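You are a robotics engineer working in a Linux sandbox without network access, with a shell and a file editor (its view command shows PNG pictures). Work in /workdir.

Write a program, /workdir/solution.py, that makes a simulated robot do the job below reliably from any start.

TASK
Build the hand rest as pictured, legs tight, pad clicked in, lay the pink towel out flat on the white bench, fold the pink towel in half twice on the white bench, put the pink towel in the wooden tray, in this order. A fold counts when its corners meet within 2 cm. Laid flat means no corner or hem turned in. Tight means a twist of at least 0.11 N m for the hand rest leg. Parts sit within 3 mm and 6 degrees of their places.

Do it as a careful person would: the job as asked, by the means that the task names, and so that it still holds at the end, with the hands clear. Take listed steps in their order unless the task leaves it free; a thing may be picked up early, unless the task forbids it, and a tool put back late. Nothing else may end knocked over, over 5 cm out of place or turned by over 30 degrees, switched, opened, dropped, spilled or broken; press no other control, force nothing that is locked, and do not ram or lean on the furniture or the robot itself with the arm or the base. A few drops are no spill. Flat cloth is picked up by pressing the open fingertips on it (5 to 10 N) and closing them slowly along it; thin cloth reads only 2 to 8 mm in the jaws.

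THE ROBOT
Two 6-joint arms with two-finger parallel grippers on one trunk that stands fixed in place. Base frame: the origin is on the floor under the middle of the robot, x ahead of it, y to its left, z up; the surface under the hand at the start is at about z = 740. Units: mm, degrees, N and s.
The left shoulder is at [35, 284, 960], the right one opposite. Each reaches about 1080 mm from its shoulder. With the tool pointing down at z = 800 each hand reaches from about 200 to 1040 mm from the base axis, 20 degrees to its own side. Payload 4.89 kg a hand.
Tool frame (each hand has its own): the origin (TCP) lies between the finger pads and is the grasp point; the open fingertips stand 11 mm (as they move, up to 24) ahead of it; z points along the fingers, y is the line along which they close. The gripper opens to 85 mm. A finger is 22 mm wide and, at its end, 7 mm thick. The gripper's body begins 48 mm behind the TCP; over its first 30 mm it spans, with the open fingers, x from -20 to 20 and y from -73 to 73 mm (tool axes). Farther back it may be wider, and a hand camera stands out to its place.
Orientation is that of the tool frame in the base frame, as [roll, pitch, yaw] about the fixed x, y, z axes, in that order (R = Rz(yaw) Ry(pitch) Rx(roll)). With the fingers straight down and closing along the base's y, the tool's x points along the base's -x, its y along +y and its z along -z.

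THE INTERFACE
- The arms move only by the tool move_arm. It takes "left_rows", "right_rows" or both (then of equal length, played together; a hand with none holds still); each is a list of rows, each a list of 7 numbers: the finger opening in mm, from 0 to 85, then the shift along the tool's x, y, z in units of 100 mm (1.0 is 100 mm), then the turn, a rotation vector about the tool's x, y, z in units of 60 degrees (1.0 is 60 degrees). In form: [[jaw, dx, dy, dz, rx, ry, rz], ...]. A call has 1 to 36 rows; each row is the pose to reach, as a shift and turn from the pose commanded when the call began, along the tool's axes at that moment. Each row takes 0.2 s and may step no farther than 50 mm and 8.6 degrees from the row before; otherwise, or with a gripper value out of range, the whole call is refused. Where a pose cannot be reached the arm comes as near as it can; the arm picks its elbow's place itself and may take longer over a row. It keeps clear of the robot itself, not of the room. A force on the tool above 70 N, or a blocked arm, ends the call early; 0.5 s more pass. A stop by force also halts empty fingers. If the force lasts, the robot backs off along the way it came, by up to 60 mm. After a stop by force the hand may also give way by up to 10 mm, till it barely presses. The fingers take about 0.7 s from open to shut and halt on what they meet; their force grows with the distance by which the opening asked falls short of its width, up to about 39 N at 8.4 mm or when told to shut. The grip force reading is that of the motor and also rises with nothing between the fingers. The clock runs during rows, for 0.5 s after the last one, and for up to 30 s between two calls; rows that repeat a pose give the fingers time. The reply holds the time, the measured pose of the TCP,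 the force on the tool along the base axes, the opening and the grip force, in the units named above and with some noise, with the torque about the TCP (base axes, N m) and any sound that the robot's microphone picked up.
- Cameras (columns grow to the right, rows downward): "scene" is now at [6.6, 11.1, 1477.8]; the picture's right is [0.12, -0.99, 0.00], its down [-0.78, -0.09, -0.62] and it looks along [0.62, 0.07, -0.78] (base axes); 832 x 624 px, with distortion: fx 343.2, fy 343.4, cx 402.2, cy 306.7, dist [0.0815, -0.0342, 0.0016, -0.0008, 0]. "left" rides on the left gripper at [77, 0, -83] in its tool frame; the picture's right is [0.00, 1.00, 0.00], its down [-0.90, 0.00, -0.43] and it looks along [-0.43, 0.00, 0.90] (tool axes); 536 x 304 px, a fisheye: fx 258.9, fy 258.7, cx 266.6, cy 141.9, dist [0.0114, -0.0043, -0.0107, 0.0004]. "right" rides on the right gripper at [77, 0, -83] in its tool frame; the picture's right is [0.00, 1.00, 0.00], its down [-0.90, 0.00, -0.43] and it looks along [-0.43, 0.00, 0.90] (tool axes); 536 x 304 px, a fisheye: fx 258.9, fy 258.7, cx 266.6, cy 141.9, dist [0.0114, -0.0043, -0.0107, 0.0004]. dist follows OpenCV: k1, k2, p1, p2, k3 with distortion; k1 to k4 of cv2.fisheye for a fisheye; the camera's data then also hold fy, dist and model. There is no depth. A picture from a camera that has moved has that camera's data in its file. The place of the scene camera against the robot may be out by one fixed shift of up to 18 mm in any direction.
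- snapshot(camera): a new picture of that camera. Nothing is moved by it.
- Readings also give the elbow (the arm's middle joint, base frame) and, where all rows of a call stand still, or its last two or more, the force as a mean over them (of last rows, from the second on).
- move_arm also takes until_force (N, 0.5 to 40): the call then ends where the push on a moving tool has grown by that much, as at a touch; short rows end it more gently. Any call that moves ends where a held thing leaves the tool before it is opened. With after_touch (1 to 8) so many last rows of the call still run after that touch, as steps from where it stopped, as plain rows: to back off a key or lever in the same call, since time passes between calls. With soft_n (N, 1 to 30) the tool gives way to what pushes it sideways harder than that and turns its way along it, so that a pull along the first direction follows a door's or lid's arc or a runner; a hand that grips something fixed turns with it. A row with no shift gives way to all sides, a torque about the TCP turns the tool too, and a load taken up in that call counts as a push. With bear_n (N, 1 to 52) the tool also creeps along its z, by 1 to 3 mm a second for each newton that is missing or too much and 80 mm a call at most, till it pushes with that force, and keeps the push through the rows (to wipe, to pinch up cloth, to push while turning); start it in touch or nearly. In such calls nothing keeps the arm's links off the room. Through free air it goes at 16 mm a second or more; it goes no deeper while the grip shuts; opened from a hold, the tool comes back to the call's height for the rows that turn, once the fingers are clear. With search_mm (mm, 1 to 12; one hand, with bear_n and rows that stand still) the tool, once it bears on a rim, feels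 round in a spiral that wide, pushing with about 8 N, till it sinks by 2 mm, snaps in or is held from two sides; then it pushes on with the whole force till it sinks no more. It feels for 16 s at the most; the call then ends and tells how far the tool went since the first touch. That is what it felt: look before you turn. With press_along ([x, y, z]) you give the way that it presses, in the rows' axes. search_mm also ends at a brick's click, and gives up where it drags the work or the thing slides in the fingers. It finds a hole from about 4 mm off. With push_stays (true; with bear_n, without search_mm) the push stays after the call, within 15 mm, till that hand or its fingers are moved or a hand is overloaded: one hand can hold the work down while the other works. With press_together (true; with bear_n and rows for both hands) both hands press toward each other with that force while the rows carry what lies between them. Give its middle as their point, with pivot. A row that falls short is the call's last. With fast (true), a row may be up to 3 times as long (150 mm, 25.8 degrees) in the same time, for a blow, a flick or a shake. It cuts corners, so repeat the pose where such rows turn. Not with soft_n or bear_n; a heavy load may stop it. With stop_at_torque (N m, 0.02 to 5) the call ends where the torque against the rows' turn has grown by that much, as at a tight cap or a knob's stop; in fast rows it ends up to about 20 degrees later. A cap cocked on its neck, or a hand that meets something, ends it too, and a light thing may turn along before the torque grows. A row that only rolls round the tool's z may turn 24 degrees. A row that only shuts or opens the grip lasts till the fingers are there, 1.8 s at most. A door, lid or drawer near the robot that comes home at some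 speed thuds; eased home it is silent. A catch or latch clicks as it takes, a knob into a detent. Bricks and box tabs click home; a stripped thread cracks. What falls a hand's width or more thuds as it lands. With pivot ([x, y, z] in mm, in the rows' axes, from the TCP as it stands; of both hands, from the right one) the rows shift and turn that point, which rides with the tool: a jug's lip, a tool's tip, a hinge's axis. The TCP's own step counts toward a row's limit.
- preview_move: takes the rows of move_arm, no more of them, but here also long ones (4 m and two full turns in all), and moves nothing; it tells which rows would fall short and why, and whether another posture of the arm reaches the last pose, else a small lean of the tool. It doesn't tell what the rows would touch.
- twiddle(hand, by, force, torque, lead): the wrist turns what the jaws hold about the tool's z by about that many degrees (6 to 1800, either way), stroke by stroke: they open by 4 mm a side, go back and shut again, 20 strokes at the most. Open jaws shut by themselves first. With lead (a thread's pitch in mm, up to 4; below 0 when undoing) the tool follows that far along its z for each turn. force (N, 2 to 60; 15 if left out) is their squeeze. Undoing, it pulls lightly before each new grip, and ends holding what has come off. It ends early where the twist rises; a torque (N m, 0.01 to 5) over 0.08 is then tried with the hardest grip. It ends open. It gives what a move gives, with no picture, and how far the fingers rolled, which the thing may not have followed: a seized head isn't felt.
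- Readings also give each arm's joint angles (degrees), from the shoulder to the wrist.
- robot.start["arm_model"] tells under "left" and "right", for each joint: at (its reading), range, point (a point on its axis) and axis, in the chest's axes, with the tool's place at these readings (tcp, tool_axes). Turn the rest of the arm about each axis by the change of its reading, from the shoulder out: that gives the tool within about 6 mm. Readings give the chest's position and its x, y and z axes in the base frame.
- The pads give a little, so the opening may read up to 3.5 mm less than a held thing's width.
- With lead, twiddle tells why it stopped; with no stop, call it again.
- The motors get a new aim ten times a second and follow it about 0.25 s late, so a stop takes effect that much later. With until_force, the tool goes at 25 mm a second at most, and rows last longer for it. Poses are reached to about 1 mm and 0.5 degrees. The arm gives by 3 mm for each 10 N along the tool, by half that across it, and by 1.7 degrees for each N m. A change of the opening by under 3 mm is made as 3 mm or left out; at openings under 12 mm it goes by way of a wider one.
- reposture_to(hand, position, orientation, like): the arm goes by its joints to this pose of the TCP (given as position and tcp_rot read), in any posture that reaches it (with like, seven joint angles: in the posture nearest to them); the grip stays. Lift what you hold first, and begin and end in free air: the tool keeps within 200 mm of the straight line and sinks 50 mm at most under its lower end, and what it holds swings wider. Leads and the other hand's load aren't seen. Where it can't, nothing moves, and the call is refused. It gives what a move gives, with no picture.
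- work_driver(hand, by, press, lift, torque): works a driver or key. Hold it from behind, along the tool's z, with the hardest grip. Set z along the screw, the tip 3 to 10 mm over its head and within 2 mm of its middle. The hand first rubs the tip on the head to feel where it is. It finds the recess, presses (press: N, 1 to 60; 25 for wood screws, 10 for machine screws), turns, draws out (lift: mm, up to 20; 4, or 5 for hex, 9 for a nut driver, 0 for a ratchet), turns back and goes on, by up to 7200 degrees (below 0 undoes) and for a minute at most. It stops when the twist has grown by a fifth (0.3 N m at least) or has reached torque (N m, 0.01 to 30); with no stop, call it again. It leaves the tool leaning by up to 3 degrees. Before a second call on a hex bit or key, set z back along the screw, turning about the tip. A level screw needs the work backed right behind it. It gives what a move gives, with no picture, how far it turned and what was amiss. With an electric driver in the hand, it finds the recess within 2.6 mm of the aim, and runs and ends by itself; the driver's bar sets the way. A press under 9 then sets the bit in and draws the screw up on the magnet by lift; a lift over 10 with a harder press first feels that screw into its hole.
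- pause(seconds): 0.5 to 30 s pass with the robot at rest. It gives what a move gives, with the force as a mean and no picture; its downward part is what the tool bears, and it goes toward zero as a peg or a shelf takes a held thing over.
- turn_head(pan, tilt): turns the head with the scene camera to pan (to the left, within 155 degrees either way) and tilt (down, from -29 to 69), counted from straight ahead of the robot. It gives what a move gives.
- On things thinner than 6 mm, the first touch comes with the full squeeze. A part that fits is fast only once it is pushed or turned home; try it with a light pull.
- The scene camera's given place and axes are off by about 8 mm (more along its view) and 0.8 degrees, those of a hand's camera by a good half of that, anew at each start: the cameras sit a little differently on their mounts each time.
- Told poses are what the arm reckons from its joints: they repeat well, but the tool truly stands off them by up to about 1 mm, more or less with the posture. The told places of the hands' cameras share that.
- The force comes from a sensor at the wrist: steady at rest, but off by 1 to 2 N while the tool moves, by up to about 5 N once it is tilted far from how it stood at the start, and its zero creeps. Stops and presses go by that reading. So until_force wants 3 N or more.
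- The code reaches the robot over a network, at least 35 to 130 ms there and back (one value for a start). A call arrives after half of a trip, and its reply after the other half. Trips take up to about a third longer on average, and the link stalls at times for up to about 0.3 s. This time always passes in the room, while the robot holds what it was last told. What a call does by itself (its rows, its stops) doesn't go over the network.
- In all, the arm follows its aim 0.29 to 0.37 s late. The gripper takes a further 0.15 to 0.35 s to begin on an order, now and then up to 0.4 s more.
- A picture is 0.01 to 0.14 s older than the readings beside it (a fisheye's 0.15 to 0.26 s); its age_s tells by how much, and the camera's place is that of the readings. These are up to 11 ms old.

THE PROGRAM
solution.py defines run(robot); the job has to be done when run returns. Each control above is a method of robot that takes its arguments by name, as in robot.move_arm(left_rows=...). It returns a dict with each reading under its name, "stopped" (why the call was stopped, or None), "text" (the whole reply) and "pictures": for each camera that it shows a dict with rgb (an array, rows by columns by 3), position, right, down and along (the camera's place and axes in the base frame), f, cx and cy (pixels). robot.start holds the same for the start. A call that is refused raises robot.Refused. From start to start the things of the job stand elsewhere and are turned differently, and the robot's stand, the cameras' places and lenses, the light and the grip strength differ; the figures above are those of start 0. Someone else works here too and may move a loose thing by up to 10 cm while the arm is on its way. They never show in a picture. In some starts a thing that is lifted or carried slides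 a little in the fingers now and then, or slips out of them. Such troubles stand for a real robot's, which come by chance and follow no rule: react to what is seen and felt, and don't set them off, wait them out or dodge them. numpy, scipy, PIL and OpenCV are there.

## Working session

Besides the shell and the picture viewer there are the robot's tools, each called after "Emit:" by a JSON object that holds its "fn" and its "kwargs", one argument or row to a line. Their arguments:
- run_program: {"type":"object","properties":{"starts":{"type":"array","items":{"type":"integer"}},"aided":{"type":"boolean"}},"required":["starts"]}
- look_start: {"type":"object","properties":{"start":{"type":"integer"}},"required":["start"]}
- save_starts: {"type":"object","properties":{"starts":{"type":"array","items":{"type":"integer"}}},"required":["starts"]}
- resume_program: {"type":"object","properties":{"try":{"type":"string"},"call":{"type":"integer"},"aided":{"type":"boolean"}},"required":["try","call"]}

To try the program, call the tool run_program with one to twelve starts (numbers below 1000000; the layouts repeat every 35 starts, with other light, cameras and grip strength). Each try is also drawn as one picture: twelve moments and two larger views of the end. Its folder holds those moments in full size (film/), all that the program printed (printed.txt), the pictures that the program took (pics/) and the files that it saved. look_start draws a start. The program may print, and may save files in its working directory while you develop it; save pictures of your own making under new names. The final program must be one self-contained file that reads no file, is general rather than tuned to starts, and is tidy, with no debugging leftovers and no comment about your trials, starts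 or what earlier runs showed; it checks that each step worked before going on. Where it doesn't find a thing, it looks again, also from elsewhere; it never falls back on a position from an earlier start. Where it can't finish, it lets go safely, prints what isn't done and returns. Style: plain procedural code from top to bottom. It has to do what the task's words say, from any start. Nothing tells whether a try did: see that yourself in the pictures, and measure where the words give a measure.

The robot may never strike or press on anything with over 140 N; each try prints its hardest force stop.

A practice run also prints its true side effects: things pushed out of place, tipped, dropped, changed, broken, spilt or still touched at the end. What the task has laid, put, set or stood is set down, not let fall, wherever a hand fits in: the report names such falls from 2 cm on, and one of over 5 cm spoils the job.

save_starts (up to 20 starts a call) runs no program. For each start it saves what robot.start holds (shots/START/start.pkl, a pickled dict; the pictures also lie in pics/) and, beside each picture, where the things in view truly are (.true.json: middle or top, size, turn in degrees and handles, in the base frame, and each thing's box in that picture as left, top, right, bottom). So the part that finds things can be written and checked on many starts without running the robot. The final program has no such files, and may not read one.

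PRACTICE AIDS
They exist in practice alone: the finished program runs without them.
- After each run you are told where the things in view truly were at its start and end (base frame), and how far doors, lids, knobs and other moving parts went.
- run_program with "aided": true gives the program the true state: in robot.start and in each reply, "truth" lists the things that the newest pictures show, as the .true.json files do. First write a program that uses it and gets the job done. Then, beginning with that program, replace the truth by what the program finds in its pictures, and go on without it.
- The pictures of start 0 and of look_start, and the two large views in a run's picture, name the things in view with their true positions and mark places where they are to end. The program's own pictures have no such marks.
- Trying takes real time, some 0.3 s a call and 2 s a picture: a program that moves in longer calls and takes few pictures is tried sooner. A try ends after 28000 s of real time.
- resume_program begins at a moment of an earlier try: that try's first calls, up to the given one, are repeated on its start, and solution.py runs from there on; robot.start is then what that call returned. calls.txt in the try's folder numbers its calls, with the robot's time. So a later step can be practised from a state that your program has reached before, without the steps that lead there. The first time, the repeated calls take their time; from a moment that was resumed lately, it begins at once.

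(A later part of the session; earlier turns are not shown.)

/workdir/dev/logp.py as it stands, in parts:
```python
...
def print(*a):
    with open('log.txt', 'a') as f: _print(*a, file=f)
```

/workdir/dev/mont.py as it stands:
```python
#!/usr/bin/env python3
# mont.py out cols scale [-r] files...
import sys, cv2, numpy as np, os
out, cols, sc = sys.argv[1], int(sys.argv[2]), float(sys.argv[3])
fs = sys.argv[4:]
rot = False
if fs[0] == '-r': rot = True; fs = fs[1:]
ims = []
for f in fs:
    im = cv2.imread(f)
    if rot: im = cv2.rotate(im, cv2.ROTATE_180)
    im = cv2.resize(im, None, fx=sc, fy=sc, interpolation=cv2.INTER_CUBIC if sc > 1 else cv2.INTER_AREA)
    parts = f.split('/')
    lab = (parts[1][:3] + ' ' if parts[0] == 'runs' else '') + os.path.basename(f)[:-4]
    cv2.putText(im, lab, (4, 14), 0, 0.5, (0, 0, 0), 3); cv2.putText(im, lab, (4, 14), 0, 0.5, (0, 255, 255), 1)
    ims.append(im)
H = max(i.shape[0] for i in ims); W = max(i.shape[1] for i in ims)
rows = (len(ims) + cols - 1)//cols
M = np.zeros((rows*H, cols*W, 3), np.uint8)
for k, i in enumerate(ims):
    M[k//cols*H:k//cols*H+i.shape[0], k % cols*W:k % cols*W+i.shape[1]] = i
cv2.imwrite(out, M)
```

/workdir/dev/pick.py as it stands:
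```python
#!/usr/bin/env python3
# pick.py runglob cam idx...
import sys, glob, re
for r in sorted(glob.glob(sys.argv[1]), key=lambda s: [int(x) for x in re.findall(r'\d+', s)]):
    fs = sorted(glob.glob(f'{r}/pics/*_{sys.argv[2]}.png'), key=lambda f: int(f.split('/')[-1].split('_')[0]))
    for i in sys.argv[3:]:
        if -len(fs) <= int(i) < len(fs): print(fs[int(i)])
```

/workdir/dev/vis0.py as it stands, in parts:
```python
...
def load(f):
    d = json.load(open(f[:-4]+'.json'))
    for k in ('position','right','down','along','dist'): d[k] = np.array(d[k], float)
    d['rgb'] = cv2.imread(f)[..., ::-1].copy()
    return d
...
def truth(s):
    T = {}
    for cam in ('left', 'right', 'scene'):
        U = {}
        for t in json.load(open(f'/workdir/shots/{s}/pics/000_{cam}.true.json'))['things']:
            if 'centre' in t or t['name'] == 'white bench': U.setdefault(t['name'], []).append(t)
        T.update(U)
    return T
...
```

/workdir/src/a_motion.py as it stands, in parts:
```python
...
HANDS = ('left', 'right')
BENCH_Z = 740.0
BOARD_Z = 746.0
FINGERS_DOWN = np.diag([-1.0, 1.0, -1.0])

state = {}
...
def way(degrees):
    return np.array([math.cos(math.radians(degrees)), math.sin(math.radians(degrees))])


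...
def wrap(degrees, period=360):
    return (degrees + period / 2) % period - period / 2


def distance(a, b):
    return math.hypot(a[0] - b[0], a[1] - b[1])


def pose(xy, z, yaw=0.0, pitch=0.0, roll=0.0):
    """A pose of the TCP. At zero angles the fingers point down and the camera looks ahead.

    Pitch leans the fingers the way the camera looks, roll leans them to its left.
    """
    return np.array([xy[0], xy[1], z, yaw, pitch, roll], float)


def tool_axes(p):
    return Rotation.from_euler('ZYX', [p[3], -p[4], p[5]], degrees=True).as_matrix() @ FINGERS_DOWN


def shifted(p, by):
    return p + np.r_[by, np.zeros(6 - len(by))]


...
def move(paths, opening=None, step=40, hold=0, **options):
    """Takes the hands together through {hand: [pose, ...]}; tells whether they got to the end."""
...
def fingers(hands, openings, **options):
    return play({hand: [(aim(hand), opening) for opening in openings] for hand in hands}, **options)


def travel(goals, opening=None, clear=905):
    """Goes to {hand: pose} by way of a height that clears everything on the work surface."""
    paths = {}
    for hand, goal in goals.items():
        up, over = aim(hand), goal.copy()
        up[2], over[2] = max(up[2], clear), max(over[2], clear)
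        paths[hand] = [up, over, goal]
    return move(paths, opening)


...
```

Emit:
{"fn": "run_program", "kwargs": {
  "starts": [45,54,46,35,37,42,53,56,62,67],
  "aided": true
}}

```text
start 45: the program ran to its end; ended at 68 s after 40 calls; force stops 0; side effects: none; picture: runs/011_start45/film.png
truly, at the start (base frame, mm): hand rest deck middle [601.0, -295.0, 754.0], turned 178.0 degrees; hand rest leg middle [588.0, -228.0, 780.0], turned -143.0 degrees; hand rest leg middle [413.0, -252.0, 780.0], turned -141.0 degrees; wrist pad middle [554.0, -391.0, 761.0], turned -168.0 degrees; pink towel middle [484.0, 66.0, 765.0], its own corners [[395.0, 139.0, 743.0], [520.0, 75.0, 742.0], [444.0, -62.0, 743.0], [499.0, 188.0, 744.0]], 25% lying open; white bench top [745.0, 90.0, 740.0], turned 90.0 degrees; wooden tray top [531.0, 380.0, 746.0], turned -66.0 degrees; purple work board middle [550.0, -245.0, 747.0], turned -90.0 degrees; hand rest base middle [595.0, -153.0, 756.0], turned 0.0 degrees; wooden tray middle [531.0, 380.0, 754.0], turned -66.0 degrees
truly, at the end (base frame, mm): hand rest deck middle [601.0, -295.0, 754.0], turned 178.0 degrees; hand rest leg middle [588.0, -228.0, 780.0], turned -143.0 degrees; hand rest leg middle [413.0, -252.0, 780.0], turned -141.0 degrees; wrist pad middle [554.0, -391.0, 761.0], turned -168.0 degrees; pink towel middle [484.0, 66.0, 765.0], its own corners [[395.0, 139.0, 743.0], [520.0, 75.0, 742.0], [444.0, -62.0, 743.0], [499.0, 188.0, 744.0]], 25% lying open; white bench top [745.0, 90.0, 740.0], turned 90.0 degrees; wooden tray top [531.0, 380.0, 746.0], turned -66.0 degrees; wooden tray middle [531.0, 380.0, 754.0], turned -66.0 degrees

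start 54: the program ran to its end; ended at 66 s after 40 calls; force stops 0; side effects: none; picture: runs/011_start54/film.png
truly, at the start (base frame, mm): hand rest deck middle [364.0, -250.0, 754.0], turned -2.0 degrees; hand rest leg middle [262.0, -175.0, 780.0], turned -169.0 degrees; hand rest leg middle [321.0, -160.0, 780.0], turned -83.0 degrees; wrist pad middle [445.0, -335.0, 762.0], turned 0.0 degrees; pink towel middle [423.0, 82.0, 766.0], its own corners [[356.0, 181.0, 743.0], [481.0, 95.0, 743.0], [333.0, -25.0, 749.0], [467.0, 195.0, 743.0]], 23% lying open; white bench top [595.0, 90.0, 740.0], turned 90.0 degrees; wooden tray top [399.0, 386.0, 746.0], turned -62.0 degrees; hand rest base middle [445.0, -153.0, 756.0], turned 0.0 degrees; purple work board middle [400.0, -245.0, 747.0], turned -90.0 degrees; leaflet middle [718.0, 432.0, 873.0], turned -99.0 degrees; wooden tray middle [399.0, 386.0, 754.0], turned -62.0 degrees
truly, at the end (base frame, mm): hand rest deck middle [364.0, -250.0, 754.0], turned -2.0 degrees; hand rest leg middle [262.0, -175.0, 780.0], turned -169.0 degrees; hand rest leg middle [321.0, -160.0, 780.0], turned -83.0 degrees; wrist pad middle [445.0, -335.0, 762.0], turned 0.0 degrees; pink towel middle [423.0, 82.0, 766.0], its own corners [[356.0, 181.0, 743.0], [481.0, 95.0, 743.0], [333.0, -25.0, 749.0], [467.0, 195.0, 743.0]], 23% lying open; white bench top [595.0, 90.0, 740.0], turned 90.0 degrees; wooden tray top [399.0, 386.0, 746.0], turned -62.0 degrees; wooden tray middle [399.0, 386.0, 754.0], turned -62.0 degrees; leaflet middle [718.0, 432.0, 873.0], turned -99.0 degrees

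start 46: the program ran to its end; ended at 59 s after 40 calls; force stops 0; side effects: none; picture: runs/011_start46/film.png
truly, at the start (base frame, mm): hand rest deck middle [645.0, -197.0, 754.0], turned 0.0 degrees; hand rest leg middle [511.0, -119.0, 780.0], turned -101.0 degrees; hand rest leg middle [489.0, -174.0, 780.0], turned -60.0 degrees; wrist pad middle [675.0, -333.0, 762.0], turned -45.0 degrees; pink towel middle [576.0, 175.0, 765.0], its own corners [[497.0, 268.0, 743.0], [617.0, 181.0, 742.0], [491.0, 104.0, 743.0], [613.0, 286.0, 744.0]], 24% lying open; white bench top [795.0, 140.0, 740.0], turned 90.0 degrees; wooden tray top [610.0, 482.0, 746.0], turned -85.0 degrees; purple work board middle [600.0, -195.0, 747.0], turned -90.0 degrees; hand rest base middle [645.0, -103.0, 756.0], turned 0.0 degrees; wooden tray middle [610.0, 482.0, 754.0], turned -85.0 degrees; leaflet middle [995.0, 473.0, 873.0], turned -103.0 degrees
truly, at the end (base frame, mm): hand rest deck middle [645.0, -197.0, 754.0], turned 0.0 degrees; hand rest leg middle [511.0, -119.0, 780.0], turned -101.0 degrees; hand rest leg middle [489.0, -174.0, 780.0], turned -60.0 degrees; wrist pad middle [675.0, -333.0, 762.0], turned -45.0 degrees; pink towel middle [576.0, 175.0, 765.0], its own corners [[497.0, 268.0, 743.0], [617.0, 181.0, 742.0], [491.0, 104.0, 743.0], [613.0, 286.0, 744.0]], 24% lying open; white bench top [795.0, 140.0, 740.0], turned 90.0 degrees; wooden tray top [610.0, 482.0, 746.0], turned -85.0 degrees; wooden tray middle [610.0, 482.0, 754.0], turned -85.0 degrees; leaflet middle [995.0, 473.0, 873.0], turned -103.0 degrees

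start 35: the program ran to its end; ended at 65 s after 40 calls; force stops 0; side effects: none; picture: runs/011_start35/film.png
truly, at the start (base frame, mm): hand rest deck middle [595.0, -247.0, 754.0], turned 0.0 degrees; hand rest leg middle [406.0, -189.0, 780.0], turned 178.0 degrees; hand rest leg middle [413.0, -134.0, 780.0], turned 120.0 degrees; wrist pad middle [614.0, -386.0, 762.0], turned 30.0 degrees; pink towel middle [575.0, 72.0, 768.0], its own corners [[490.0, 154.0, 743.0], [628.0, 97.0, 743.0], [506.0, -35.0, 744.0], [587.0, 177.0, 743.0]], 20% lying open; white bench top [745.0, 90.0, 740.0], turned 90.0 degrees; wooden tray top [534.0, 455.0, 746.0], turned -73.0 degrees; hand rest base middle [595.0, -153.0, 756.0], turned 0.0 degrees; purple work board middle [550.0, -245.0, 747.0], turned -90.0 degrees; wooden tray middle [534.0, 455.0, 754.0], turned -73.0 degrees
truly, at the end (base frame, mm): hand rest deck middle [595.0, -247.0, 754.0], turned 0.0 degrees; hand rest leg middle [406.0, -189.0, 780.0], turned 178.0 degrees; hand rest leg middle [413.0, -134.0, 780.0], turned 120.0 degrees; wrist pad middle [614.0, -386.0, 762.0], turned 30.0 degrees; pink towel middle [575.0, 72.0, 768.0], its own corners [[490.0, 154.0, 743.0], [628.0, 97.0, 743.0], [506.0, -35.0, 744.0], [587.0, 177.0, 743.0]], 20% lying open; white bench top [745.0, 90.0, 740.0], turned 90.0 degrees; wooden tray top [534.0, 455.0, 746.0], turned -73.0 degrees; wooden tray middle [534.0, 455.0, 754.0], turned -73.0 degrees; leaflet middle [901.0, 435.0, 873.0], turned -86.0 degrees

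start 37: the program ran to its end; ended at 65 s after 40 calls; force stops 0; side effects: none; picture: runs/011_start37/film.png
truly, at the start (base frame, mm): hand rest deck middle [595.0, -147.0, 754.0], turned 0.0 degrees; hand rest leg middle [399.0, -132.0, 780.0], turned 21.0 degrees; hand rest leg middle [460.0, -68.0, 780.0], turned 46.0 degrees; wrist pad middle [571.0, -247.0, 762.0], turned 2.0 degrees; pink towel middle [596.0, 203.0, 766.0], its own corners [[525.0, 305.0, 743.0], [652.0, 218.0, 743.0], [514.0, 98.0, 743.0], [648.0, 308.0, 744.0]], 23% lying open; white bench top [745.0, 190.0, 740.0], turned 90.0 degrees; wooden tray top [538.0, 502.0, 746.0], turned -119.0 degrees; hand rest base middle [595.0, -53.0, 756.0], turned 0.0 degrees; purple work board middle [550.0, -145.0, 747.0], turned -90.0 degrees; leaflet middle [885.0, 535.0, 873.0], turned -82.0 degrees; wooden tray middle [538.0, 502.0, 754.0], turned -119.0 degrees
truly, at the end (base frame, mm): hand rest deck middle [595.0, -147.0, 754.0], turned 0.0 degrees; hand rest leg middle [399.0, -132.0, 780.0], turned 21.0 degrees; hand rest leg middle [460.0, -68.0, 780.0], turned 46.0 degrees; wrist pad middle [571.0, -247.0, 762.0], turned 2.0 degrees; pink towel middle [596.0, 203.0, 766.0], its own corners [[525.0, 305.0, 743.0], [652.0, 218.0, 743.0], [514.0, 98.0, 743.0], [648.0, 308.0, 744.0]], 23% lying open; white bench top [745.0, 190.0, 740.0], turned 90.0 degrees; wooden tray top [538.0, 502.0, 746.0], turned -119.0 degrees; wooden tray middle [538.0, 502.0, 754.0], turned -119.0 degrees; leaflet middle [885.0, 535.0, 873.0], turned -82.0 degrees

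start 42: the program ran to its end; ended at 68 s after 40 calls; force stops 0; side effects: none; picture: runs/011_start42/film.png
truly, at the start (base frame, mm): hand rest deck middle [645.0, -297.0, 754.0], turned 0.0 degrees; hand rest leg middle [502.0, -219.0, 780.0], turned -153.0 degrees; hand rest leg middle [444.0, -267.0, 780.0], turned 40.0 degrees; wrist pad middle [645.0, -385.0, 762.0], turned 0.0 degrees; pink towel middle [614.0, 59.0, 762.0], its own corners [[537.0, 137.0, 743.0], [641.0, 63.0, 742.0], [548.0, -57.0, 743.0], [649.0, 188.0, 744.0]], 27% lying open; white bench top [795.0, 40.0, 740.0], turned 90.0 degrees; wooden tray top [583.0, 401.0, 746.0], turned -83.0 degrees; purple work board middle [600.0, -295.0, 747.0], turned -90.0 degrees; hand rest base middle [645.0, -203.0, 756.0], turned 0.0 degrees; wooden tray middle [583.0, 401.0, 754.0], turned -83.0 degrees
truly, at the end (base frame, mm): hand rest deck middle [645.0, -297.0, 754.0], turned 0.0 degrees; hand rest leg middle [502.0, -219.0, 780.0], turned -153.0 degrees; hand rest leg middle [444.0, -267.0, 780.0], turned 40.0 degrees; wrist pad middle [645.0, -385.0, 762.0], turned 0.0 degrees; pink towel middle [614.0, 59.0, 762.0], its own corners [[537.0, 137.0, 743.0], [641.0, 63.0, 742.0], [548.0, -57.0, 743.0], [649.0, 188.0, 744.0]], 27% lying open; white bench top [795.0, 40.0, 740.0], turned 90.0 degrees; wooden tray top [583.0, 401.0, 746.0], turned -83.0 degrees; wooden tray middle [583.0, 401.0, 754.0], turned -83.0 degrees

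start 53: the program ran to its end; ended at 58 s after 40 calls; force stops 0; side effects: none; picture: runs/011_start53/film.png
truly, at the start (base frame, mm): hand rest deck middle [595.0, -347.0, 754.0], turned 0.0 degrees; hand rest leg middle [413.0, -303.0, 780.0], turned -55.0 degrees; hand rest leg middle [398.0, -244.0, 780.0], turned -13.0 degrees; wrist pad middle [603.0, -451.0, 762.0], turned -5.0 degrees; pink towel middle [584.0, -12.0, 767.0], its own corners [[514.0, 87.0, 743.0], [641.0, -4.0, 743.0], [499.0, -66.0, 743.0], [603.0, 109.0, 743.0]], 23% lying open; white bench top [745.0, -10.0, 740.0], turned 90.0 degrees; wooden tray top [518.0, 337.0, 746.0], turned -97.0 degrees; leaflet middle [826.0, 355.0, 873.0], turned -92.0 degrees; purple work board middle [550.0, -345.0, 747.0], turned -90.0 degrees; wooden tray middle [518.0, 337.0, 754.0], turned -97.0 degrees; hand rest base middle [595.0, -253.0, 756.0], turned 0.0 degrees
truly, at the end (base frame, mm): hand rest deck middle [595.0, -347.0, 754.0], turned 0.0 degrees; hand rest leg middle [413.0, -303.0, 780.0], turned -55.0 degrees; hand rest leg middle [398.0, -244.0, 780.0], turned -13.0 degrees; wrist pad middle [603.0, -451.0, 762.0], turned -5.0 degrees; pink towel middle [584.0, -12.0, 767.0], its own corners [[514.0, 87.0, 743.0], [641.0, -4.0, 743.0], [499.0, -66.0, 743.0], [603.0, 109.0, 743.0]], 23% lying open; white bench top [745.0, -10.0, 740.0], turned 90.0 degrees; wooden tray top [518.0, 337.0, 746.0], turned -97.0 degrees; wooden tray middle [518.0, 337.0, 754.0], turned -97.0 degrees; leaflet middle [826.0, 355.0, 873.0], turned -92.0 degrees

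start 56: the program ran to its end; ended at 63 s after 40 calls; force stops 0; side effects: none; picture: runs/011_start56/film.png
truly, at the start (base frame, mm): hand rest deck middle [495.0, -197.0, 754.0], turned 0.0 degrees; hand rest leg middle [335.0, -108.0, 780.0], turned -76.0 degrees; hand rest leg middle [354.0, -218.0, 780.0], turned 115.0 degrees; wrist pad middle [502.0, -337.0, 762.0], turned -139.0 degrees; pink towel middle [445.0, 77.0, 769.0], its own corners [[367.0, 155.0, 743.0], [484.0, 82.0, 742.0], [387.0, -35.0, 743.0], [423.0, 207.0, 750.0]], 19% lying open; white bench top [645.0, 140.0, 740.0], turned 90.0 degrees; wooden tray top [435.0, 495.0, 746.0], turned -100.0 degrees; hand rest base middle [495.0, -103.0, 756.0], turned 0.0 degrees; purple work board middle [450.0, -195.0, 747.0], turned -90.0 degrees; wooden tray middle [435.0, 495.0, 754.0], turned -100.0 degrees; leaflet middle [814.0, 487.0, 873.0], turned -102.0 degrees
truly, at the end (base frame, mm): hand rest deck middle [495.0, -197.0, 754.0], turned 0.0 degrees; hand rest leg middle [335.0, -108.0, 780.0], turned -76.0 degrees; hand rest leg middle [354.0, -218.0, 780.0], turned 115.0 degrees; wrist pad middle [502.0, -337.0, 762.0], turned -139.0 degrees; pink towel middle [445.0, 77.0, 769.0], its own corners [[367.0, 155.0, 743.0], [484.0, 82.0, 742.0], [387.0, -35.0, 743.0], [423.0, 207.0, 750.0]], 19% lying open; white bench top [645.0, 140.0, 740.0], turned 90.0 degrees; wooden tray top [435.0, 495.0, 746.0], turned -100.0 degrees; wooden tray middle [435.0, 495.0, 754.0], turned -100.0 degrees; leaflet middle [814.0, 487.0, 873.0], turned -102.0 degrees

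start 62: the program ran to its end; ended at 62 s after 40 calls; force stops 0; side effects: none; picture: runs/011_start62/film.png
truly, at the start (base frame, mm): hand rest deck middle [545.0, -297.0, 754.0], turned 0.0 degrees; hand rest leg middle [402.0, -269.0, 780.0], turned 116.0 degrees; hand rest leg middle [334.0, -224.0, 780.0], turned -33.0 degrees; wrist pad middle [554.0, -422.0, 762.0], turned 35.0 degrees; pink towel middle [455.0, 101.0, 766.0], its own corners [[370.0, 179.0, 743.0], [510.0, 126.0, 743.0], [390.0, -2.0, 743.0], [438.0, 225.0, 751.0]], 19% lying open; white bench top [695.0, 40.0, 740.0], turned 90.0 degrees; wooden tray top [536.0, 347.0, 746.0], turned -85.0 degrees; hand rest base middle [545.0, -203.0, 756.0], turned 0.0 degrees; purple work board middle [500.0, -295.0, 747.0], turned -90.0 degrees; leaflet middle [898.0, 374.0, 873.0], turned -106.0 degrees; wooden tray middle [536.0, 347.0, 754.0], turned -85.0 degrees
truly, at the end (base frame, mm): hand rest deck middle [545.0, -297.0, 754.0], turned 0.0 degrees; hand rest leg middle [402.0, -269.0, 780.0], turned 116.0 degrees; hand rest leg middle [334.0, -224.0, 780.0], turned -33.0 degrees; wrist pad middle [554.0, -422.0, 762.0], turned 35.0 degrees; pink towel middle [455.0, 101.0, 766.0], its own corners [[370.0, 179.0, 743.0], [510.0, 126.0, 743.0], [390.0, -2.0, 743.0], [438.0, 225.0, 751.0]], 19% lying open; white bench top [695.0, 40.0, 740.0], turned 90.0 degrees; wooden tray top [536.0, 347.0, 746.0], turned -85.0 degrees; wooden tray middle [536.0, 347.0, 754.0], turned -85.0 degrees; leaflet middle [898.0, 374.0, 873.0], turned -106.0 degrees

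start 67: the program ran to its end; ended at 59 s after 40 calls; force stops 0; side effects: none; picture: runs/011_start67/film.png
truly, at the start (base frame, mm): hand rest deck middle [645.0, -297.0, 754.0], turned 0.0 degrees; hand rest leg middle [494.0, -311.0, 780.0], turned 133.0 degrees; hand rest leg middle [445.0, -210.0, 780.0], turned -140.0 degrees; wrist pad middle [625.0, -405.0, 762.0], turned -7.0 degrees; pink towel middle [627.0, 37.0, 766.0], its own corners [[556.0, 137.0, 743.0], [682.0, 48.0, 743.0], [584.0, 16.0, 750.0], [658.0, 153.0, 745.0]], 22% lying open; white bench top [795.0, 40.0, 740.0], turned 90.0 degrees; wooden tray top [557.0, 322.0, 746.0], turned -89.0 degrees; wooden tray middle [557.0, 322.0, 754.0], turned -89.0 degrees; purple work board middle [600.0, -295.0, 747.0], turned -90.0 degrees; hand rest base middle [645.0, -203.0, 756.0], turned 0.0 degrees; leaflet middle [918.0, 399.0, 873.0], turned -81.0 degrees
truly, at the end (base frame, mm): hand rest deck middle [645.0, -297.0, 754.0], turned 0.0 degrees; hand rest leg middle [494.0, -311.0, 780.0], turned 133.0 degrees; hand rest leg middle [445.0, -210.0, 780.0], turned -140.0 degrees; wrist pad middle [625.0, -405.0, 762.0], turned -7.0 degrees; pink towel middle [627.0, 37.0, 766.0], its own corners [[556.0, 137.0, 743.0], [682.0, 48.0, 743.0], [584.0, 16.0, 750.0], [658.0, 153.0, 745.0]], 22% lying open; white bench top [795.0, 40.0, 740.0], turned 90.0 degrees; wooden tray top [557.0, 322.0, 746.0], turned -89.0 degrees; wooden tray middle [557.0, 322.0, 754.0], turned -89.0 degrees; leaflet middle [918.0, 399.0, 873.0], turned -81.0 degrees
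```

```bash
cd /workdir; grep -h False runs/011*/log.txt | cut -c1-250; python3 dev/mont.py w/a.png 5 0.72 -r $(python3 dev/pick.py 'runs/011*' right 2 3 5 6 8)
```

```text
(no output)
```

View /workdir/w/a.png

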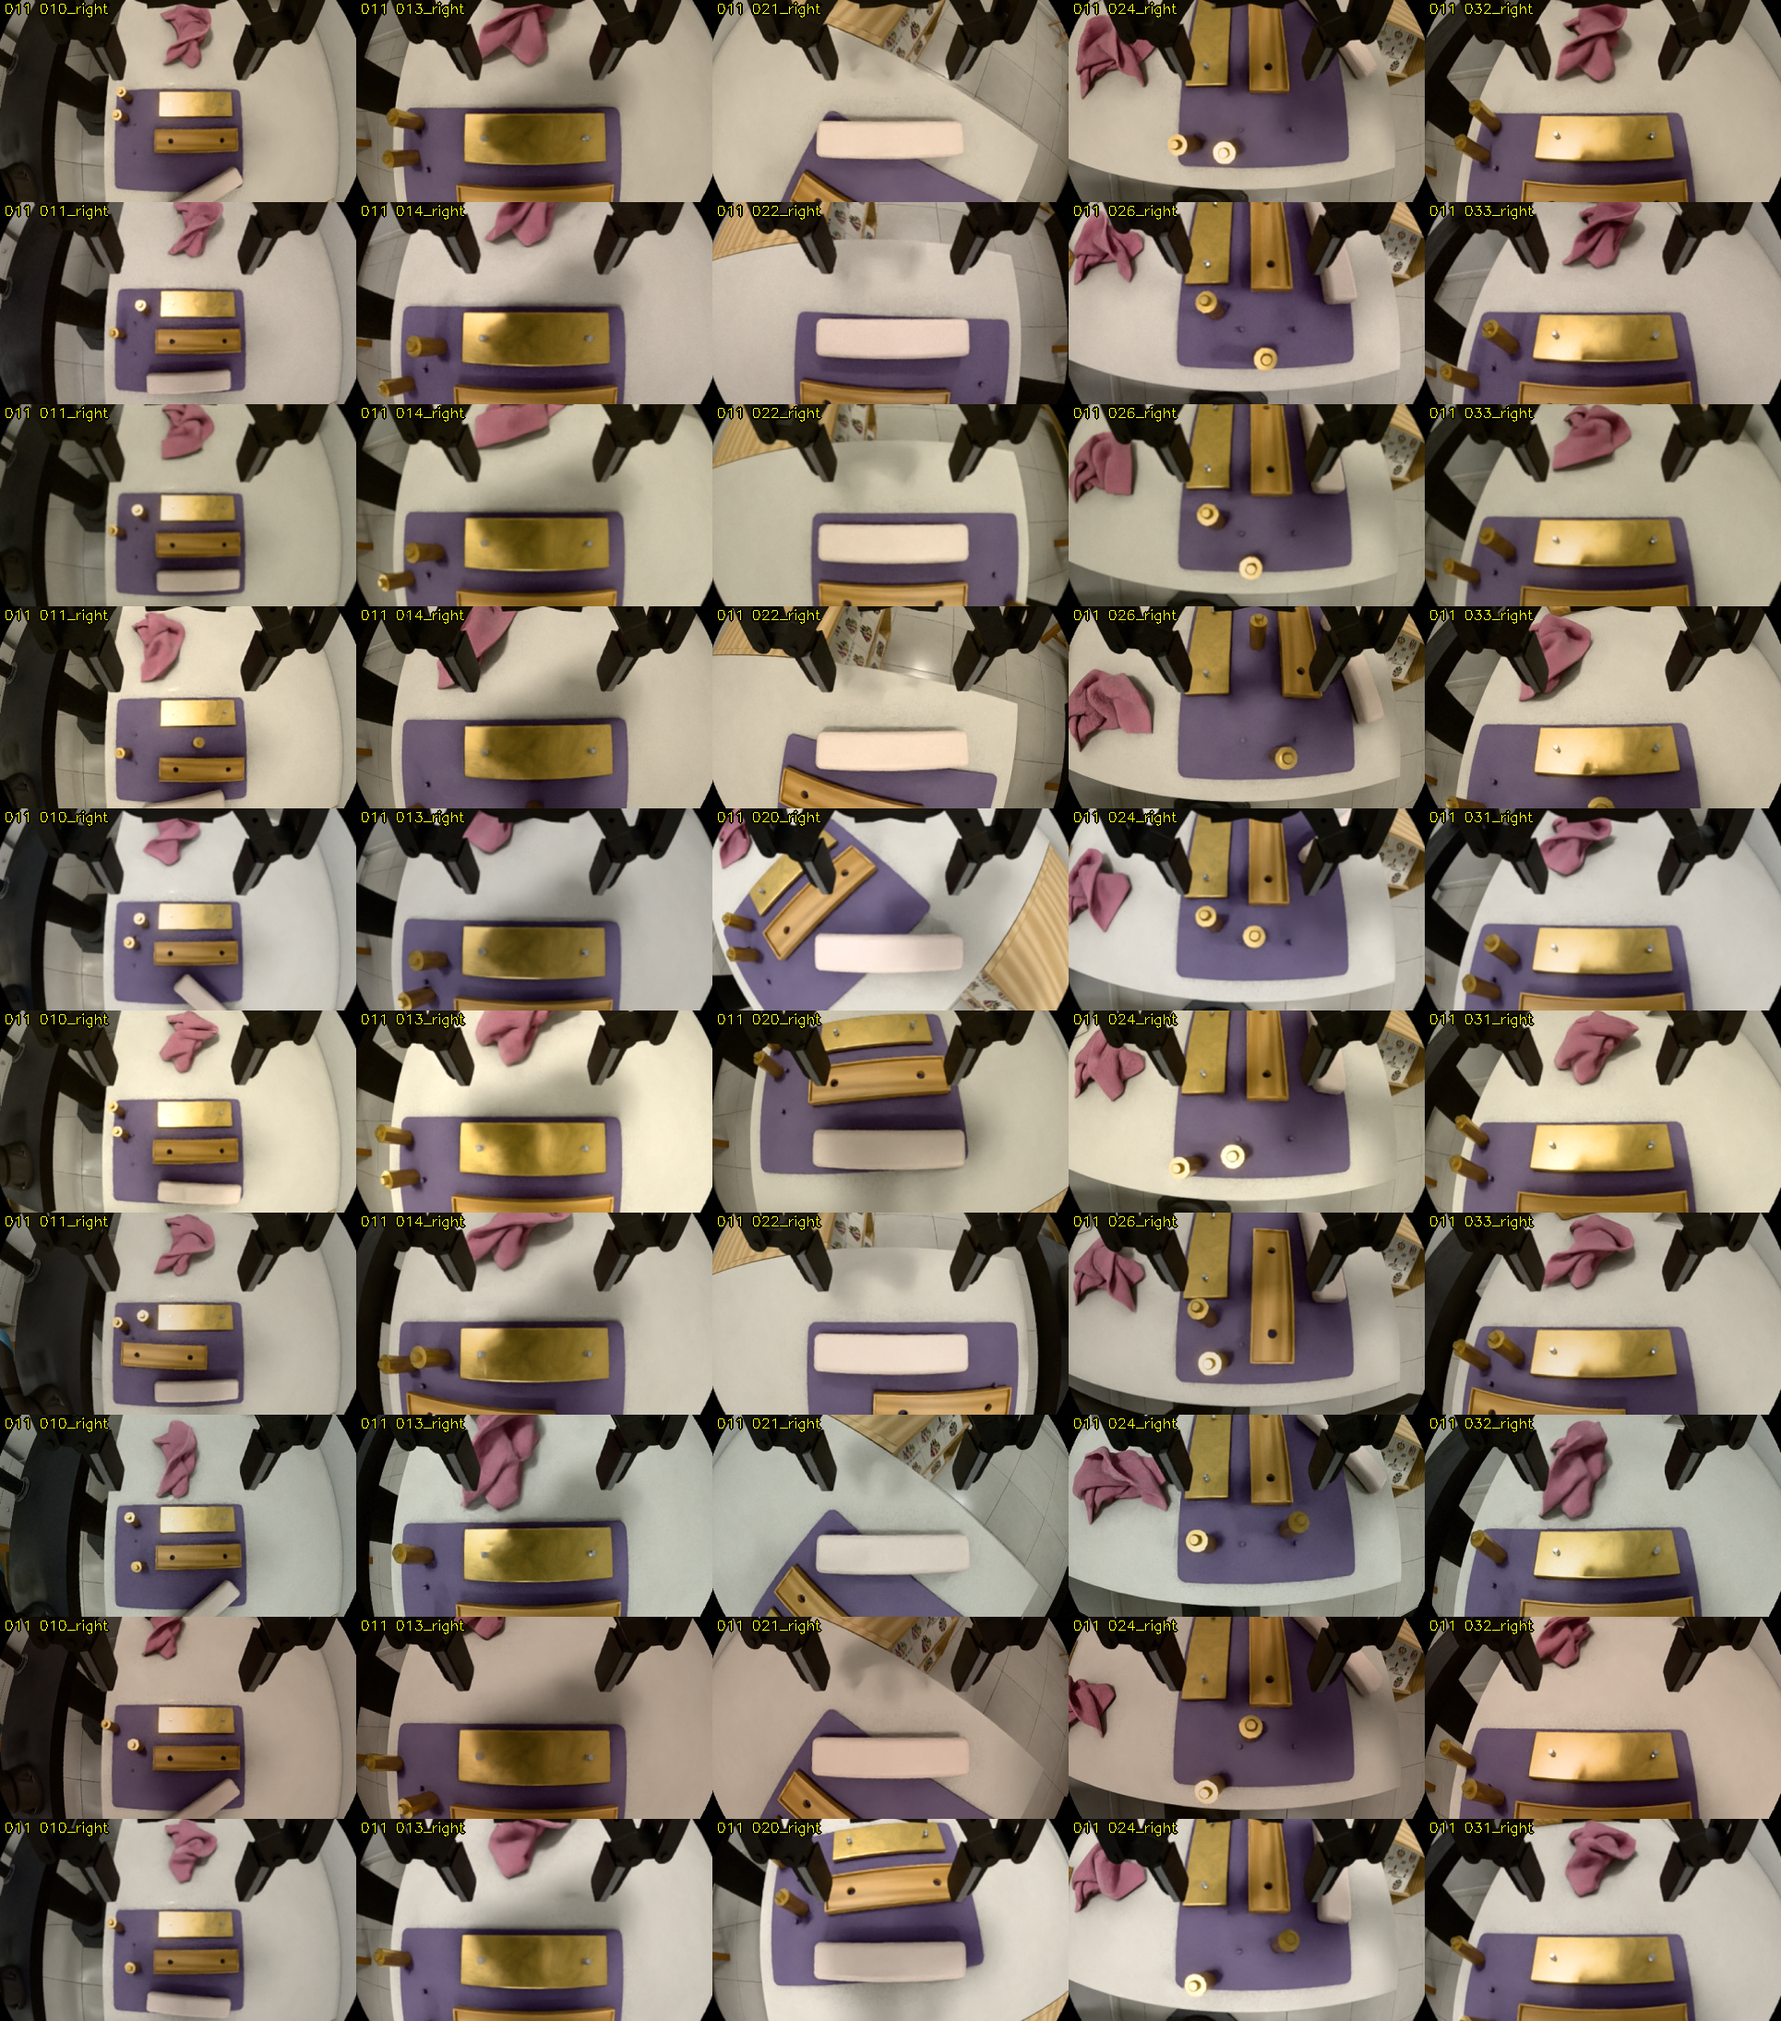

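```bash
cd /workdir/src; cat > b_vision.py <<'E'


# ---------------------------------------------------------------- pictures

def develop(camera, raw):
    """A picture with its colours scaled so that the bench is white, and the open fingers blanked out."""
    rgb = raw['rgb'].astype(np.float32)
    pixels = rgb[::4, ::4].reshape(-1, 3)
    pale = pixels[np.argsort(pixels.min(1))[-len(pixels) // 4:]]
    rgb /= np.median(pale, axis=0)
    if camera in HANDS:
        v, u = np.mgrid[:rgb.shape[0], :rgb.shape[1]]
        aside, below = abs(u - raw['cx']), v - raw['cy']
        rgb[(aside > 66) & (below > 22 + 0.5 * np.maximum(aside - 120, 0)) | (below > 130)] = np.nan
    return dict(raw, camera=camera, rgb=rgb, position=np.array(raw['position'], float),
                axes=np.array([raw['right'], raw['down'], raw['along']], float))


def photo(camera):
    return develop(camera, state['robot'].snapshot(camera=camera)['pictures'][camera])


def look(hand, at, height, yaw=0.0, slant=0.0):
    """A picture of a place on the bench from that height, clear of the fingers."""
    eye = pose(at[:2] - way(yaw) * height * math.tan(math.radians(slant)), BOARD_Z + height, yaw, slant - 12)
    travel({hand: shifted(eye, -tool_axes(eye) @ CAMERA_IN_TOOL)}, 85, hold=2)
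    return photo(hand)


def project(picture, points, mount=None):
    mount = state['mount'][picture['camera']] if mount is None else mount
    q = (points - picture['position']) @ picture['axes'].T - mount[:3]
    q = q @ Rotation.from_rotvec(mount[3:], degrees=True).as_matrix()
    k = picture['dist']
    off_axis = np.hypot(q[..., 0], q[..., 1]) + 1e-9
    angle = np.arctan2(off_axis, q[..., 2])
    if picture['model'] == 'fisheye':
        scale = angle * np.polyval([k[3], k[2], k[1], k[0], 1], np.minimum(angle, 1.3) ** 2) / off_axis
        x, y = q[..., 0] * scale, q[..., 1] * scale
    else:
        r = np.tan(np.minimum(angle, 1.03))
        x, y = q[..., 0] * r / off_axis, q[..., 1] * r / off_axis
        scale = np.polyval([k[4], k[1], k[0], 1], r ** 2) + 2 * (k[2] * y + k[3] * x)
        x, y = x * scale + k[3] * r ** 2, y * scale + k[2] * r ** 2
    return np.stack([picture['f'] * x + picture['cx'], picture['fy'] * y + picture['cy']], -1)


def colours_at(picture, pixels):
    return cv2.remap(picture['rgb'], pixels.astype(np.float32), None, cv2.INTER_LINEAR, borderValue=(np.nan,) * 3)


def grid(middle, half, cell):
    x, y = (np.arange(m - h, m + h, cell) for m, h in zip(middle, half))
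    return np.stack(np.meshgrid(x, y, indexing='ij'), -1)


def top_view(picture, places, z):
    """The colours that a picture shows at a grid of places at height z; NaN where it shows nothing."""
    return colours_at(picture, project(picture, np.dstack([places, np.full(places.shape[:2], z)])))


def tints(rgb):
    return np.log((rgb[..., 0] + 0.03) / (rgb[..., 1] + 0.03)), np.log((rgb[..., 2] + 0.03) / (rgb[..., 1] + 0.03))


def is_pink(rgb):
    red, blue = tints(rgb)
    return (red > 0.15) & (blue > 0.15 * red) & (blue < 0.8 * red) & (rgb[..., 0] > 0.15)


def is_purple(rgb):
    red, blue = tints(rgb)
    return (blue > 0.12) & (blue > red) & (rgb[..., 2] > 0.15)


def is_yellow(rgb):
    red, blue = tints(rgb)
    return (red - blue > 0.25) & (blue < -0.1) & (rgb[..., 0] > 0.15)


def is_pad(rgb):
    red, blue = tints(cv2.blur(rgb, (3, 3)))
    return (red > 0.028) & (red < 0.15) & (red - blue > 0.02) & (blue > -0.14) & (rgb[..., 1] > 0.4)


def darkness(rgb):
    return -rgb[..., 1]


def yellowness(rgb):
    return rgb[..., 0] - rgb[..., 2]


def blush(rgb):
    return 5 * (rgb[..., 0] - 0.7 * rgb[..., 1] - 0.3 * rgb[..., 2])


def largest_patch(mask):
    count, labels, stats, _ = cv2.connectedComponentsWithStats(mask.astype(np.uint8))
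    return labels == 1 + np.argmax(stats[1:, cv2.CC_STAT_AREA]) if count > 1 else mask.astype(bool)


# ---------------------------------------------------------------- rigid things

def block(size, low, high):
    return np.array([[x * size[0] / 2, y * size[1] / 2, z] for x in (-1, 1) for y in (-1, 1) for z in (low, high)])


def cylinder(radius, low, high):
    return np.array([[*(radius * way(a)), z] for a in range(0, 360, 15) for z in (low, high)])


def placed(points, place):
    """Points of a thing in the base frame; a place is [x, y, yaw]."""
    return points @ Rotation.from_euler('z', place[2], degrees=True).as_matrix().T + [place[0], place[1], 0]


def outline(picture, shape, place, shade, reach):
    """Looks for a convex shape's outline within reach (pixels) of where it is expected.

    Gives points of the shape, the pixels where its shade falls off, the outward directions there,
    and the share of the outline that was found.
    """
    corners = project(picture, placed(shape, place))
    hull = cv2.convexHull(corners.astype(np.float32), returnPoints=False).ravel()
    points = np.vstack([np.linspace(shape[i], shape[j], 1 + int(distance(corners[i], corners[j]) / 1.5), endpoint=False)
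                        for i, j in zip(hull, np.roll(hull, -1))])
    pixels = project(picture, placed(points, place))
    tangent = np.roll(pixels, -1, 0) - np.roll(pixels, 1, 0)
    normals = tangent[:, ::-1] * [1, -1] / (np.linalg.norm(tangent, axis=1)[:, None] + 1e-9)
    steps = np.arange(-reach - 3, reach + 3.1, 0.25)
    profiles = shade(colours_at(picture, pixels[:, None] + steps[:, None] * normals[:, None]))
    seen = np.isfinite(cv2.blur(profiles.sum(1, keepdims=True), (1, 1))).ravel()
    fall = -np.gradient(cv2.GaussianBlur(np.nan_to_num(profiles) * seen[:, None], (0, 0), 4, sigmaY=1.2), 0.25, axis=1)
    best = 12 + np.argmax(fall[:, 12:-12], axis=1)
    good = seen & (fall[np.arange(len(best)), best] > 0.02) & (abs(steps[best]) < reach - 0.3)
    return points[good], (pixels + steps[best][:, None] * normals)[good], normals[good], good.mean()


def misses(picture, found, place, mount=None):
    points, pixels, normals, _ = found
    return ((project(picture, placed(points, place), mount) - pixels) * normals).sum(1)


def fit(pictures, shape, place, shade, reaches=(8, 4, 2.5)):
    """Refines a thing's place by its outline; also gives the share of the outline that agrees."""
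    guess = place = np.array(place, float)
    for reach in reaches:
        found = [outline(picture, shape, place, shade, reach) for picture in pictures]

        def errors(v):
            return np.concatenate([misses(p, f, v[:3]) - v[3] for p, f in zip(pictures, found)]
                                  + [(v[:3] - guess) / 30, v[3:]])

        result = least_squares(errors, np.r_[place, 0], loss='cauchy', f_scale=reach / 5)
        place = result.x[:3]
    close = abs(result.fun[:-4]) < 1.3
    return place, close.sum() / max(len(close), 1) * np.mean([f[3] for f in found])


def match_block(mask, places, size):
    """The place where a rectangle best covers the mask with none of it round about, and its score."""
    cell = places[1, 0, 0] - places[0, 0, 0]
    offsets = (grid((0, 0), (1, 1), 1 / (int(math.hypot(*size) / 2 / cell) + 6))[1:, 1:]
               * (int(math.hypot(*size) / 2 / cell) + 6) * cell)
    best = (-1, None)
    for yaw in range(-90, 90, 3):
        outside = np.maximum(abs(offsets @ way(yaw)) - size[0] / 2, abs(offsets @ way(yaw + 90)) - size[1] / 2)
        body, rim = outside < 0, (outside > 1) & (outside < 10)
        score = cv2.filter2D(mask.astype(np.float32), -1, body / body.sum() - 0.5 * rim / rim.sum(),
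                             borderType=cv2.BORDER_CONSTANT)
        if score.max() > best[0]:
            best = (score.max(), np.r_[places.reshape(-1, 2)[score.argmax()], yaw])
    return best[::-1]


def outside_block(points, place, size):
    """How far points lie outside a rectangle (below 0: inside)."""
    offsets = np.asarray(points)[..., :2] - place[:2]
    return np.maximum(abs(offsets @ way(place[2])) - size[0] / 2, abs(offsets @ way(place[2] + 90)) - size[1] / 2)


def spot_board(picture):
    places = grid((560, -150), (450, 600), 5)
    patch = largest_patch(cv2.dilate(np.uint8(is_purple(cv2.blur(np.nan_to_num(top_view(picture, places, BOARD_Z)), (2, 2)))), np.ones((3, 3))))
    mask = np.zeros(patch.shape, np.uint8)
    if patch.any():
        cv2.fillConvexPoly(mask, cv2.convexHull(cv2.findNonZero(np.uint8(patch))), 1)
    place, score = match_block(mask, places, BOARD)
    return place if score > 0.5 else None


def calibrate(pictures, board):
    """Works out how the cameras really sit on their mounts, and the board's place, from its outline."""
    shape = block(BOARD, BENCH_Z + 1, BOARD_Z - 1)
    cameras = list(state['mount'])
    apparent = [fit([picture], shape, board, darkness, (14, 8, 4))[0] for picture in pictures]
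    values = np.r_[board, np.zeros(7 * len(cameras))]
    for reach in (4, 2.5):
        found = [outline(picture, shape, place, darkness, reach) for picture, place in zip(pictures, apparent)]

        def errors(v):
            own = dict(zip(cameras, v[3:].reshape(-1, 7)))
            edges = np.concatenate([misses(p, f, v[:3], own[p['camera']][:6]) - own[p['camera']][6]
                                    for p, f in zip(pictures, found)])
            return np.r_[np.arctan(edges * 4 / reach), (v[3:].reshape(-1, 7) / MOUNT_SPREAD).ravel()]

        result = least_squares(errors, values)
        values = result.x
        state['mount'] = dict(zip(cameras, values[3:].reshape(-1, 7)[:, :6]))
        apparent = [values[:3]] * len(pictures)
    return values[:3], np.mean(abs(result.fun) < 1) * np.mean([f[3] for f in found])
E
python3 - <<'E'
s=open('a_motion.py').read()
s=s.replace("""FINGERS_DOWN =""","""BOARD = (340, 270)
BASE = (190, 66)
DECK = (210, 58)
PAD = (202, 50)
TRAY = (270, 200)
CAMERA_IN_TOOL = np.array([77.0, 0.0, -83.0])
MOUNT_SPREAD = np.array([2, 2, 2, 0.2, 0.2, 0.2, 0.2])
FINGERS_DOWN =""")
s=s.replace("def travel(goals, opening=None, clear=905):","def travel(goals, opening=None, clear=905, hold=0):").replace("return move(paths, opening)","return move(paths, opening, hold=hold)")
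open('a_motion.py','w').write(s)
E
cat > ../dev/off.py <<'E'
import glob, json, re, sys, time
for f in sorted(glob.glob('/workdir/src/[a-y]_*.py')): exec(compile(open(f).read(), f, 'exec'))
np.set_printoptions(precision=2, suppress=True, linewidth=200)
def reset(): state['mount'] = {c: np.zeros(6) for c in (*HANDS, 'scene')}
reset()
def loadpic(f):
    d = json.load(open(f[:-4]+'.json')); d['rgb'] = cv2.imread(f)[..., ::-1].copy()
    return dict(develop(f[:-4].split('_')[-1], d), file=f)
def pics(run, cam): return [loadpic(f) for f in sorted(glob.glob(f'{run}/pics/*_{cam}.png'), key=lambda f: int(f.split('/')[-1].split('_')[0]))]
def runs(g): return sorted(glob.glob('/workdir/runs/'+g+'*'), key=lambda s: [int(x) for x in re.findall(r'\d+', s)])
def img(rgb): return np.uint8(np.clip(np.nan_to_num(rgb)[..., ::-1]*210, 0, 255)).copy()
def sheet(ims, cols, out='/workdir/w/a.png'):
    H = max(i.shape[0] for i in ims); W = max(i.shape[1] for i in ims)
    M = np.zeros((-(-len(ims)//cols)*H, cols*W, 3), np.uint8)
    for k, i in enumerate(ims): M[k//cols*H:k//cols*H+i.shape[0], k % cols*W:k % cols*W+i.shape[1]] = i
    cv2.imwrite(out, M)
E
cat > /tmp/c.py <<'E'
exec(open('/workdir/dev/off.py').read())
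import pickle
M={}
for r in runs('011'):
    reset(); T=json.load(open(r+'/truth.json')); tr=lambda n,i=0: np.r_[T[n][i]['centre'][:2], wrap(T[n][i]['yaw'],180)]
    S_,R,L=pics(r,'scene'),pics(r,'right'),pics(r,'left')
    t=time.time(); b0=spot_board(S_[1]); B=np.r_[tr('purple work board')[:2],0]
    b,q=calibrate([S_[1],R[1],R[2],R[6],L[1],L[2]],b0)
    print(r[-2:], b0-B, b-B, '%.2f'%q, state['mount']['right'], state['mount']['left'], '%.1fs'%(time.time()-t))
    M[r]=(state['mount'],b)
    out=[]
    for n,p,sh,sd,i in (('hand rest base',[R[3]],block(BASE,747,756.5),yellowness,0),('hand rest deck',[R[4]],block(DECK,746,762),yellowness,0),('wrist pad',[R[5]],block(PAD,746,775),blush,0),('hand rest leg',[R[3],R[4]],cylinder(12,746,806),yellowness,0),('hand rest leg',[R[6]],cylinder(12,746,806),yellowness,1),('hand rest base',[L[1]],block(BASE,747,756.5),yellowness,0)):
        pl,q=fit(p,sh,tr(n,i)+[2,-2,1],sd); out.append('%s %.2f'%((pl-tr(n,i)).round(1)[:2 if 'leg' in n else 3],q))
    pl,q=fit([L[4]],block(TRAY,740,768),tr('wooden tray')+[2,-2,91],yellowness); out.append('%s %.2f'%((pl-tr('wooden tray')-[0,0,90]).round(1),q))
    print('     ',*out)
pickle.dump(M,open('/workdir/w/m011.pkl','wb'))
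E
python3 /tmp/c.py
```

```text
35 [ 10. -10.   0.] [ 0.93 -0.06  0.02] 0.70 [ 2.29  1.51 -8.27  0.03 -0.32  0.21] [ 1.87  1.8   0.5   0.43  0.74 -0.06] 0.7s
      [ 0.3  0.1 -0. ] 1.00 [0.1 0.1 0. ] 1.00 [ 3.6  0.  -0.1] 0.60 [0.3 0.1] 0.94 [ 0.9 -0. ] 0.95 [ 0.6 -0.7 -0.1] 1.00 [ 1.1 -0.   0.2] 0.92
37 [25.  0.  0.] [ 1.11  0.5  -0.13] 0.64 [ 0.5  -2.92  0.81  0.11  0.43 -0.14] [-6.5   1.04  5.79  0.17 -0.07  0.2 ] 0.7s
      [ 0.9  0.9 -0.1] 1.00 [ 1.3  0.7 -0.2] 1.00 [3.3 0.  0.4] 0.67 [0.4 1.3] 0.93 [1.7 0.5] 0.87 [ 1.2 -0.2 -0.2] 1.00 [0.3 1.1 0.2] 0.85
42 [-5.  0.  0.] [-1.54 -0.25 -0.28] 0.72 [ 2.37 -0.17 -2.96  0.07  0.21  0.06] [ 1.36  0.63  9.2  -0.25  0.33 -0.08] 0.5s
      [-2.7 -1.  -0.2] 0.92 [-1.9 -0.9 -0.2] 0.99 [ 1.9 -1.3 -0.4] 0.63 [-1.6 -0.8] 0.69 [-1.1  1.2] 0.80 [-1.2 -1.3 -0.4] 1.00 [-0.   0.1 -0.2] 0.91
45 [25. -5.  0.] [ 1.72 -2.47 -0.08] 0.67 [ 1.17  7.1   2.5  -0.15  0.19  0.79] [-3.95  1.74 -3.56  0.47  0.55 -0.17] 0.8s
      [ 2.5 -0.9 -0.1] 1.00 [ 2.5 -1.3 -0.1] 1.00 [ 4.  -1.4  0.1] 0.71 [ 3. -1.] 0.63 [ 1.6 -2.4] 0.97 [ 1.7 -2.5 -0.2] 1.00 [ 0.3 -0.5  0.1] 0.92
46 [10. 10.  0.] [-0.04  0.78 -0.15] 0.74 [ 0.64  5.28 -5.76 -0.67 -0.14 -0.19] [-2.19  2.54 -1.73  0.    0.23  0.1 ] 0.7s
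      [-1.4  1.6 -0.1] 1.00 [-0.9  1.6 -0.2] 1.00 [-0.8  1.9  0.4] 0.82 [-1.   2.1] 0.71 [0.4 1.2] 1.00 [-0.1  0.4 -0.1] 1.00 [0.  0.8 0. ] 0.93
53 [25.  0.  0.] [23.23  0.74  0.16] 0.39 [-2.7  -2.23 -0.61  0.   -0.08 -0.06] [-3.38  1.01  4.04 -0.25  0.44 -0.08] 0.9s
      [0.2 0.4 0.2] 0.97 [0.3 0.3 0.2] 1.00 [ 1.5 -0.5  0.1] 0.57 [ 0.7 -0.9] 0.93 [-0.2  0.5] 1.00 [-0.2  0.3 -0.2] 1.00 [ 0.7  1.2 -0.3] 0.94
54 [-15.   0. -90.] [-33.74  34.13 -90.41] 0.23 [ 1.63  1.69 -2.49 -0.19  0.25  0.34] [ 4.41 -1.11 -3.78 -0.1   0.11  0.14] 0.8s
      [-2.  -0.3 -0.3] 0.85 [-1.8 -0.4 -0.4] 0.89 [ 2.1  0.6 -0.4] 0.80 [-6.8 -0. ] 0.28 [0.8 4.5] 0.74 [ 2.7 -0.3 -0.3] 1.00 [-1.8  2.8 -0.1] 0.91
56 [ 0. -5.  0.] [0.9  0.38 0.23] 0.73 [ 1.84 -0.92  2.62 -0.43  0.44  0.46] [-3.9   4.61  2.12 -0.16  0.9  -0.26] 0.6s
      [0.7 0.9 0.1] 1.00 [0.8 0.5 0.2] 1.00 [ 1.3 -1.   0.1] 0.82 [0.2 0.1] 0.58 [ 1.  -0.5] 0.90 [ 0.6 -0.4  0.1] 1.00 [ 0.  -0.7 -0.2] 0.94
62 [15. 20.  3.] [ 1.32 -1.4  -0.21] 0.69 [-0.11  0.83  9.09  0.22 -0.08 -0.21] [-4.39  0.35 -5.39 -0.19  0.49  0.37] 0.6s
      [ 0.5 -0.3 -0.2] 1.00 [ 0.6 -0.4 -0.2] 1.00 [ 3.7  0.1 -0.1] 0.70 [0.6 0.2] 0.89 [ 3.  -2.5] 0.61 [ 1.5 -2.2 -0.3] 1.00 [1.7 0.3 0.1] 0.92
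67 [  5. -10.   0.] [ 0.26  0.46 -0.32] 0.64 [ 1.31  3.56  0.7  -0.1  -0.26 -0.01] [ 2.14  1.23  1.16 -0.32 -0.21  0.37] 0.6s
      [-0.2  0.1 -0.2] 0.90 [-1.2  0.3 -0.1] 0.99 [1.5 0.  0.4] 0.80 [0.  0.9] 0.50 [0.2 1.9] 0.93 [ 0.8 -0.8 -0.4] 1.00 [ 1.5  1.5 -0.3] 0.91
```

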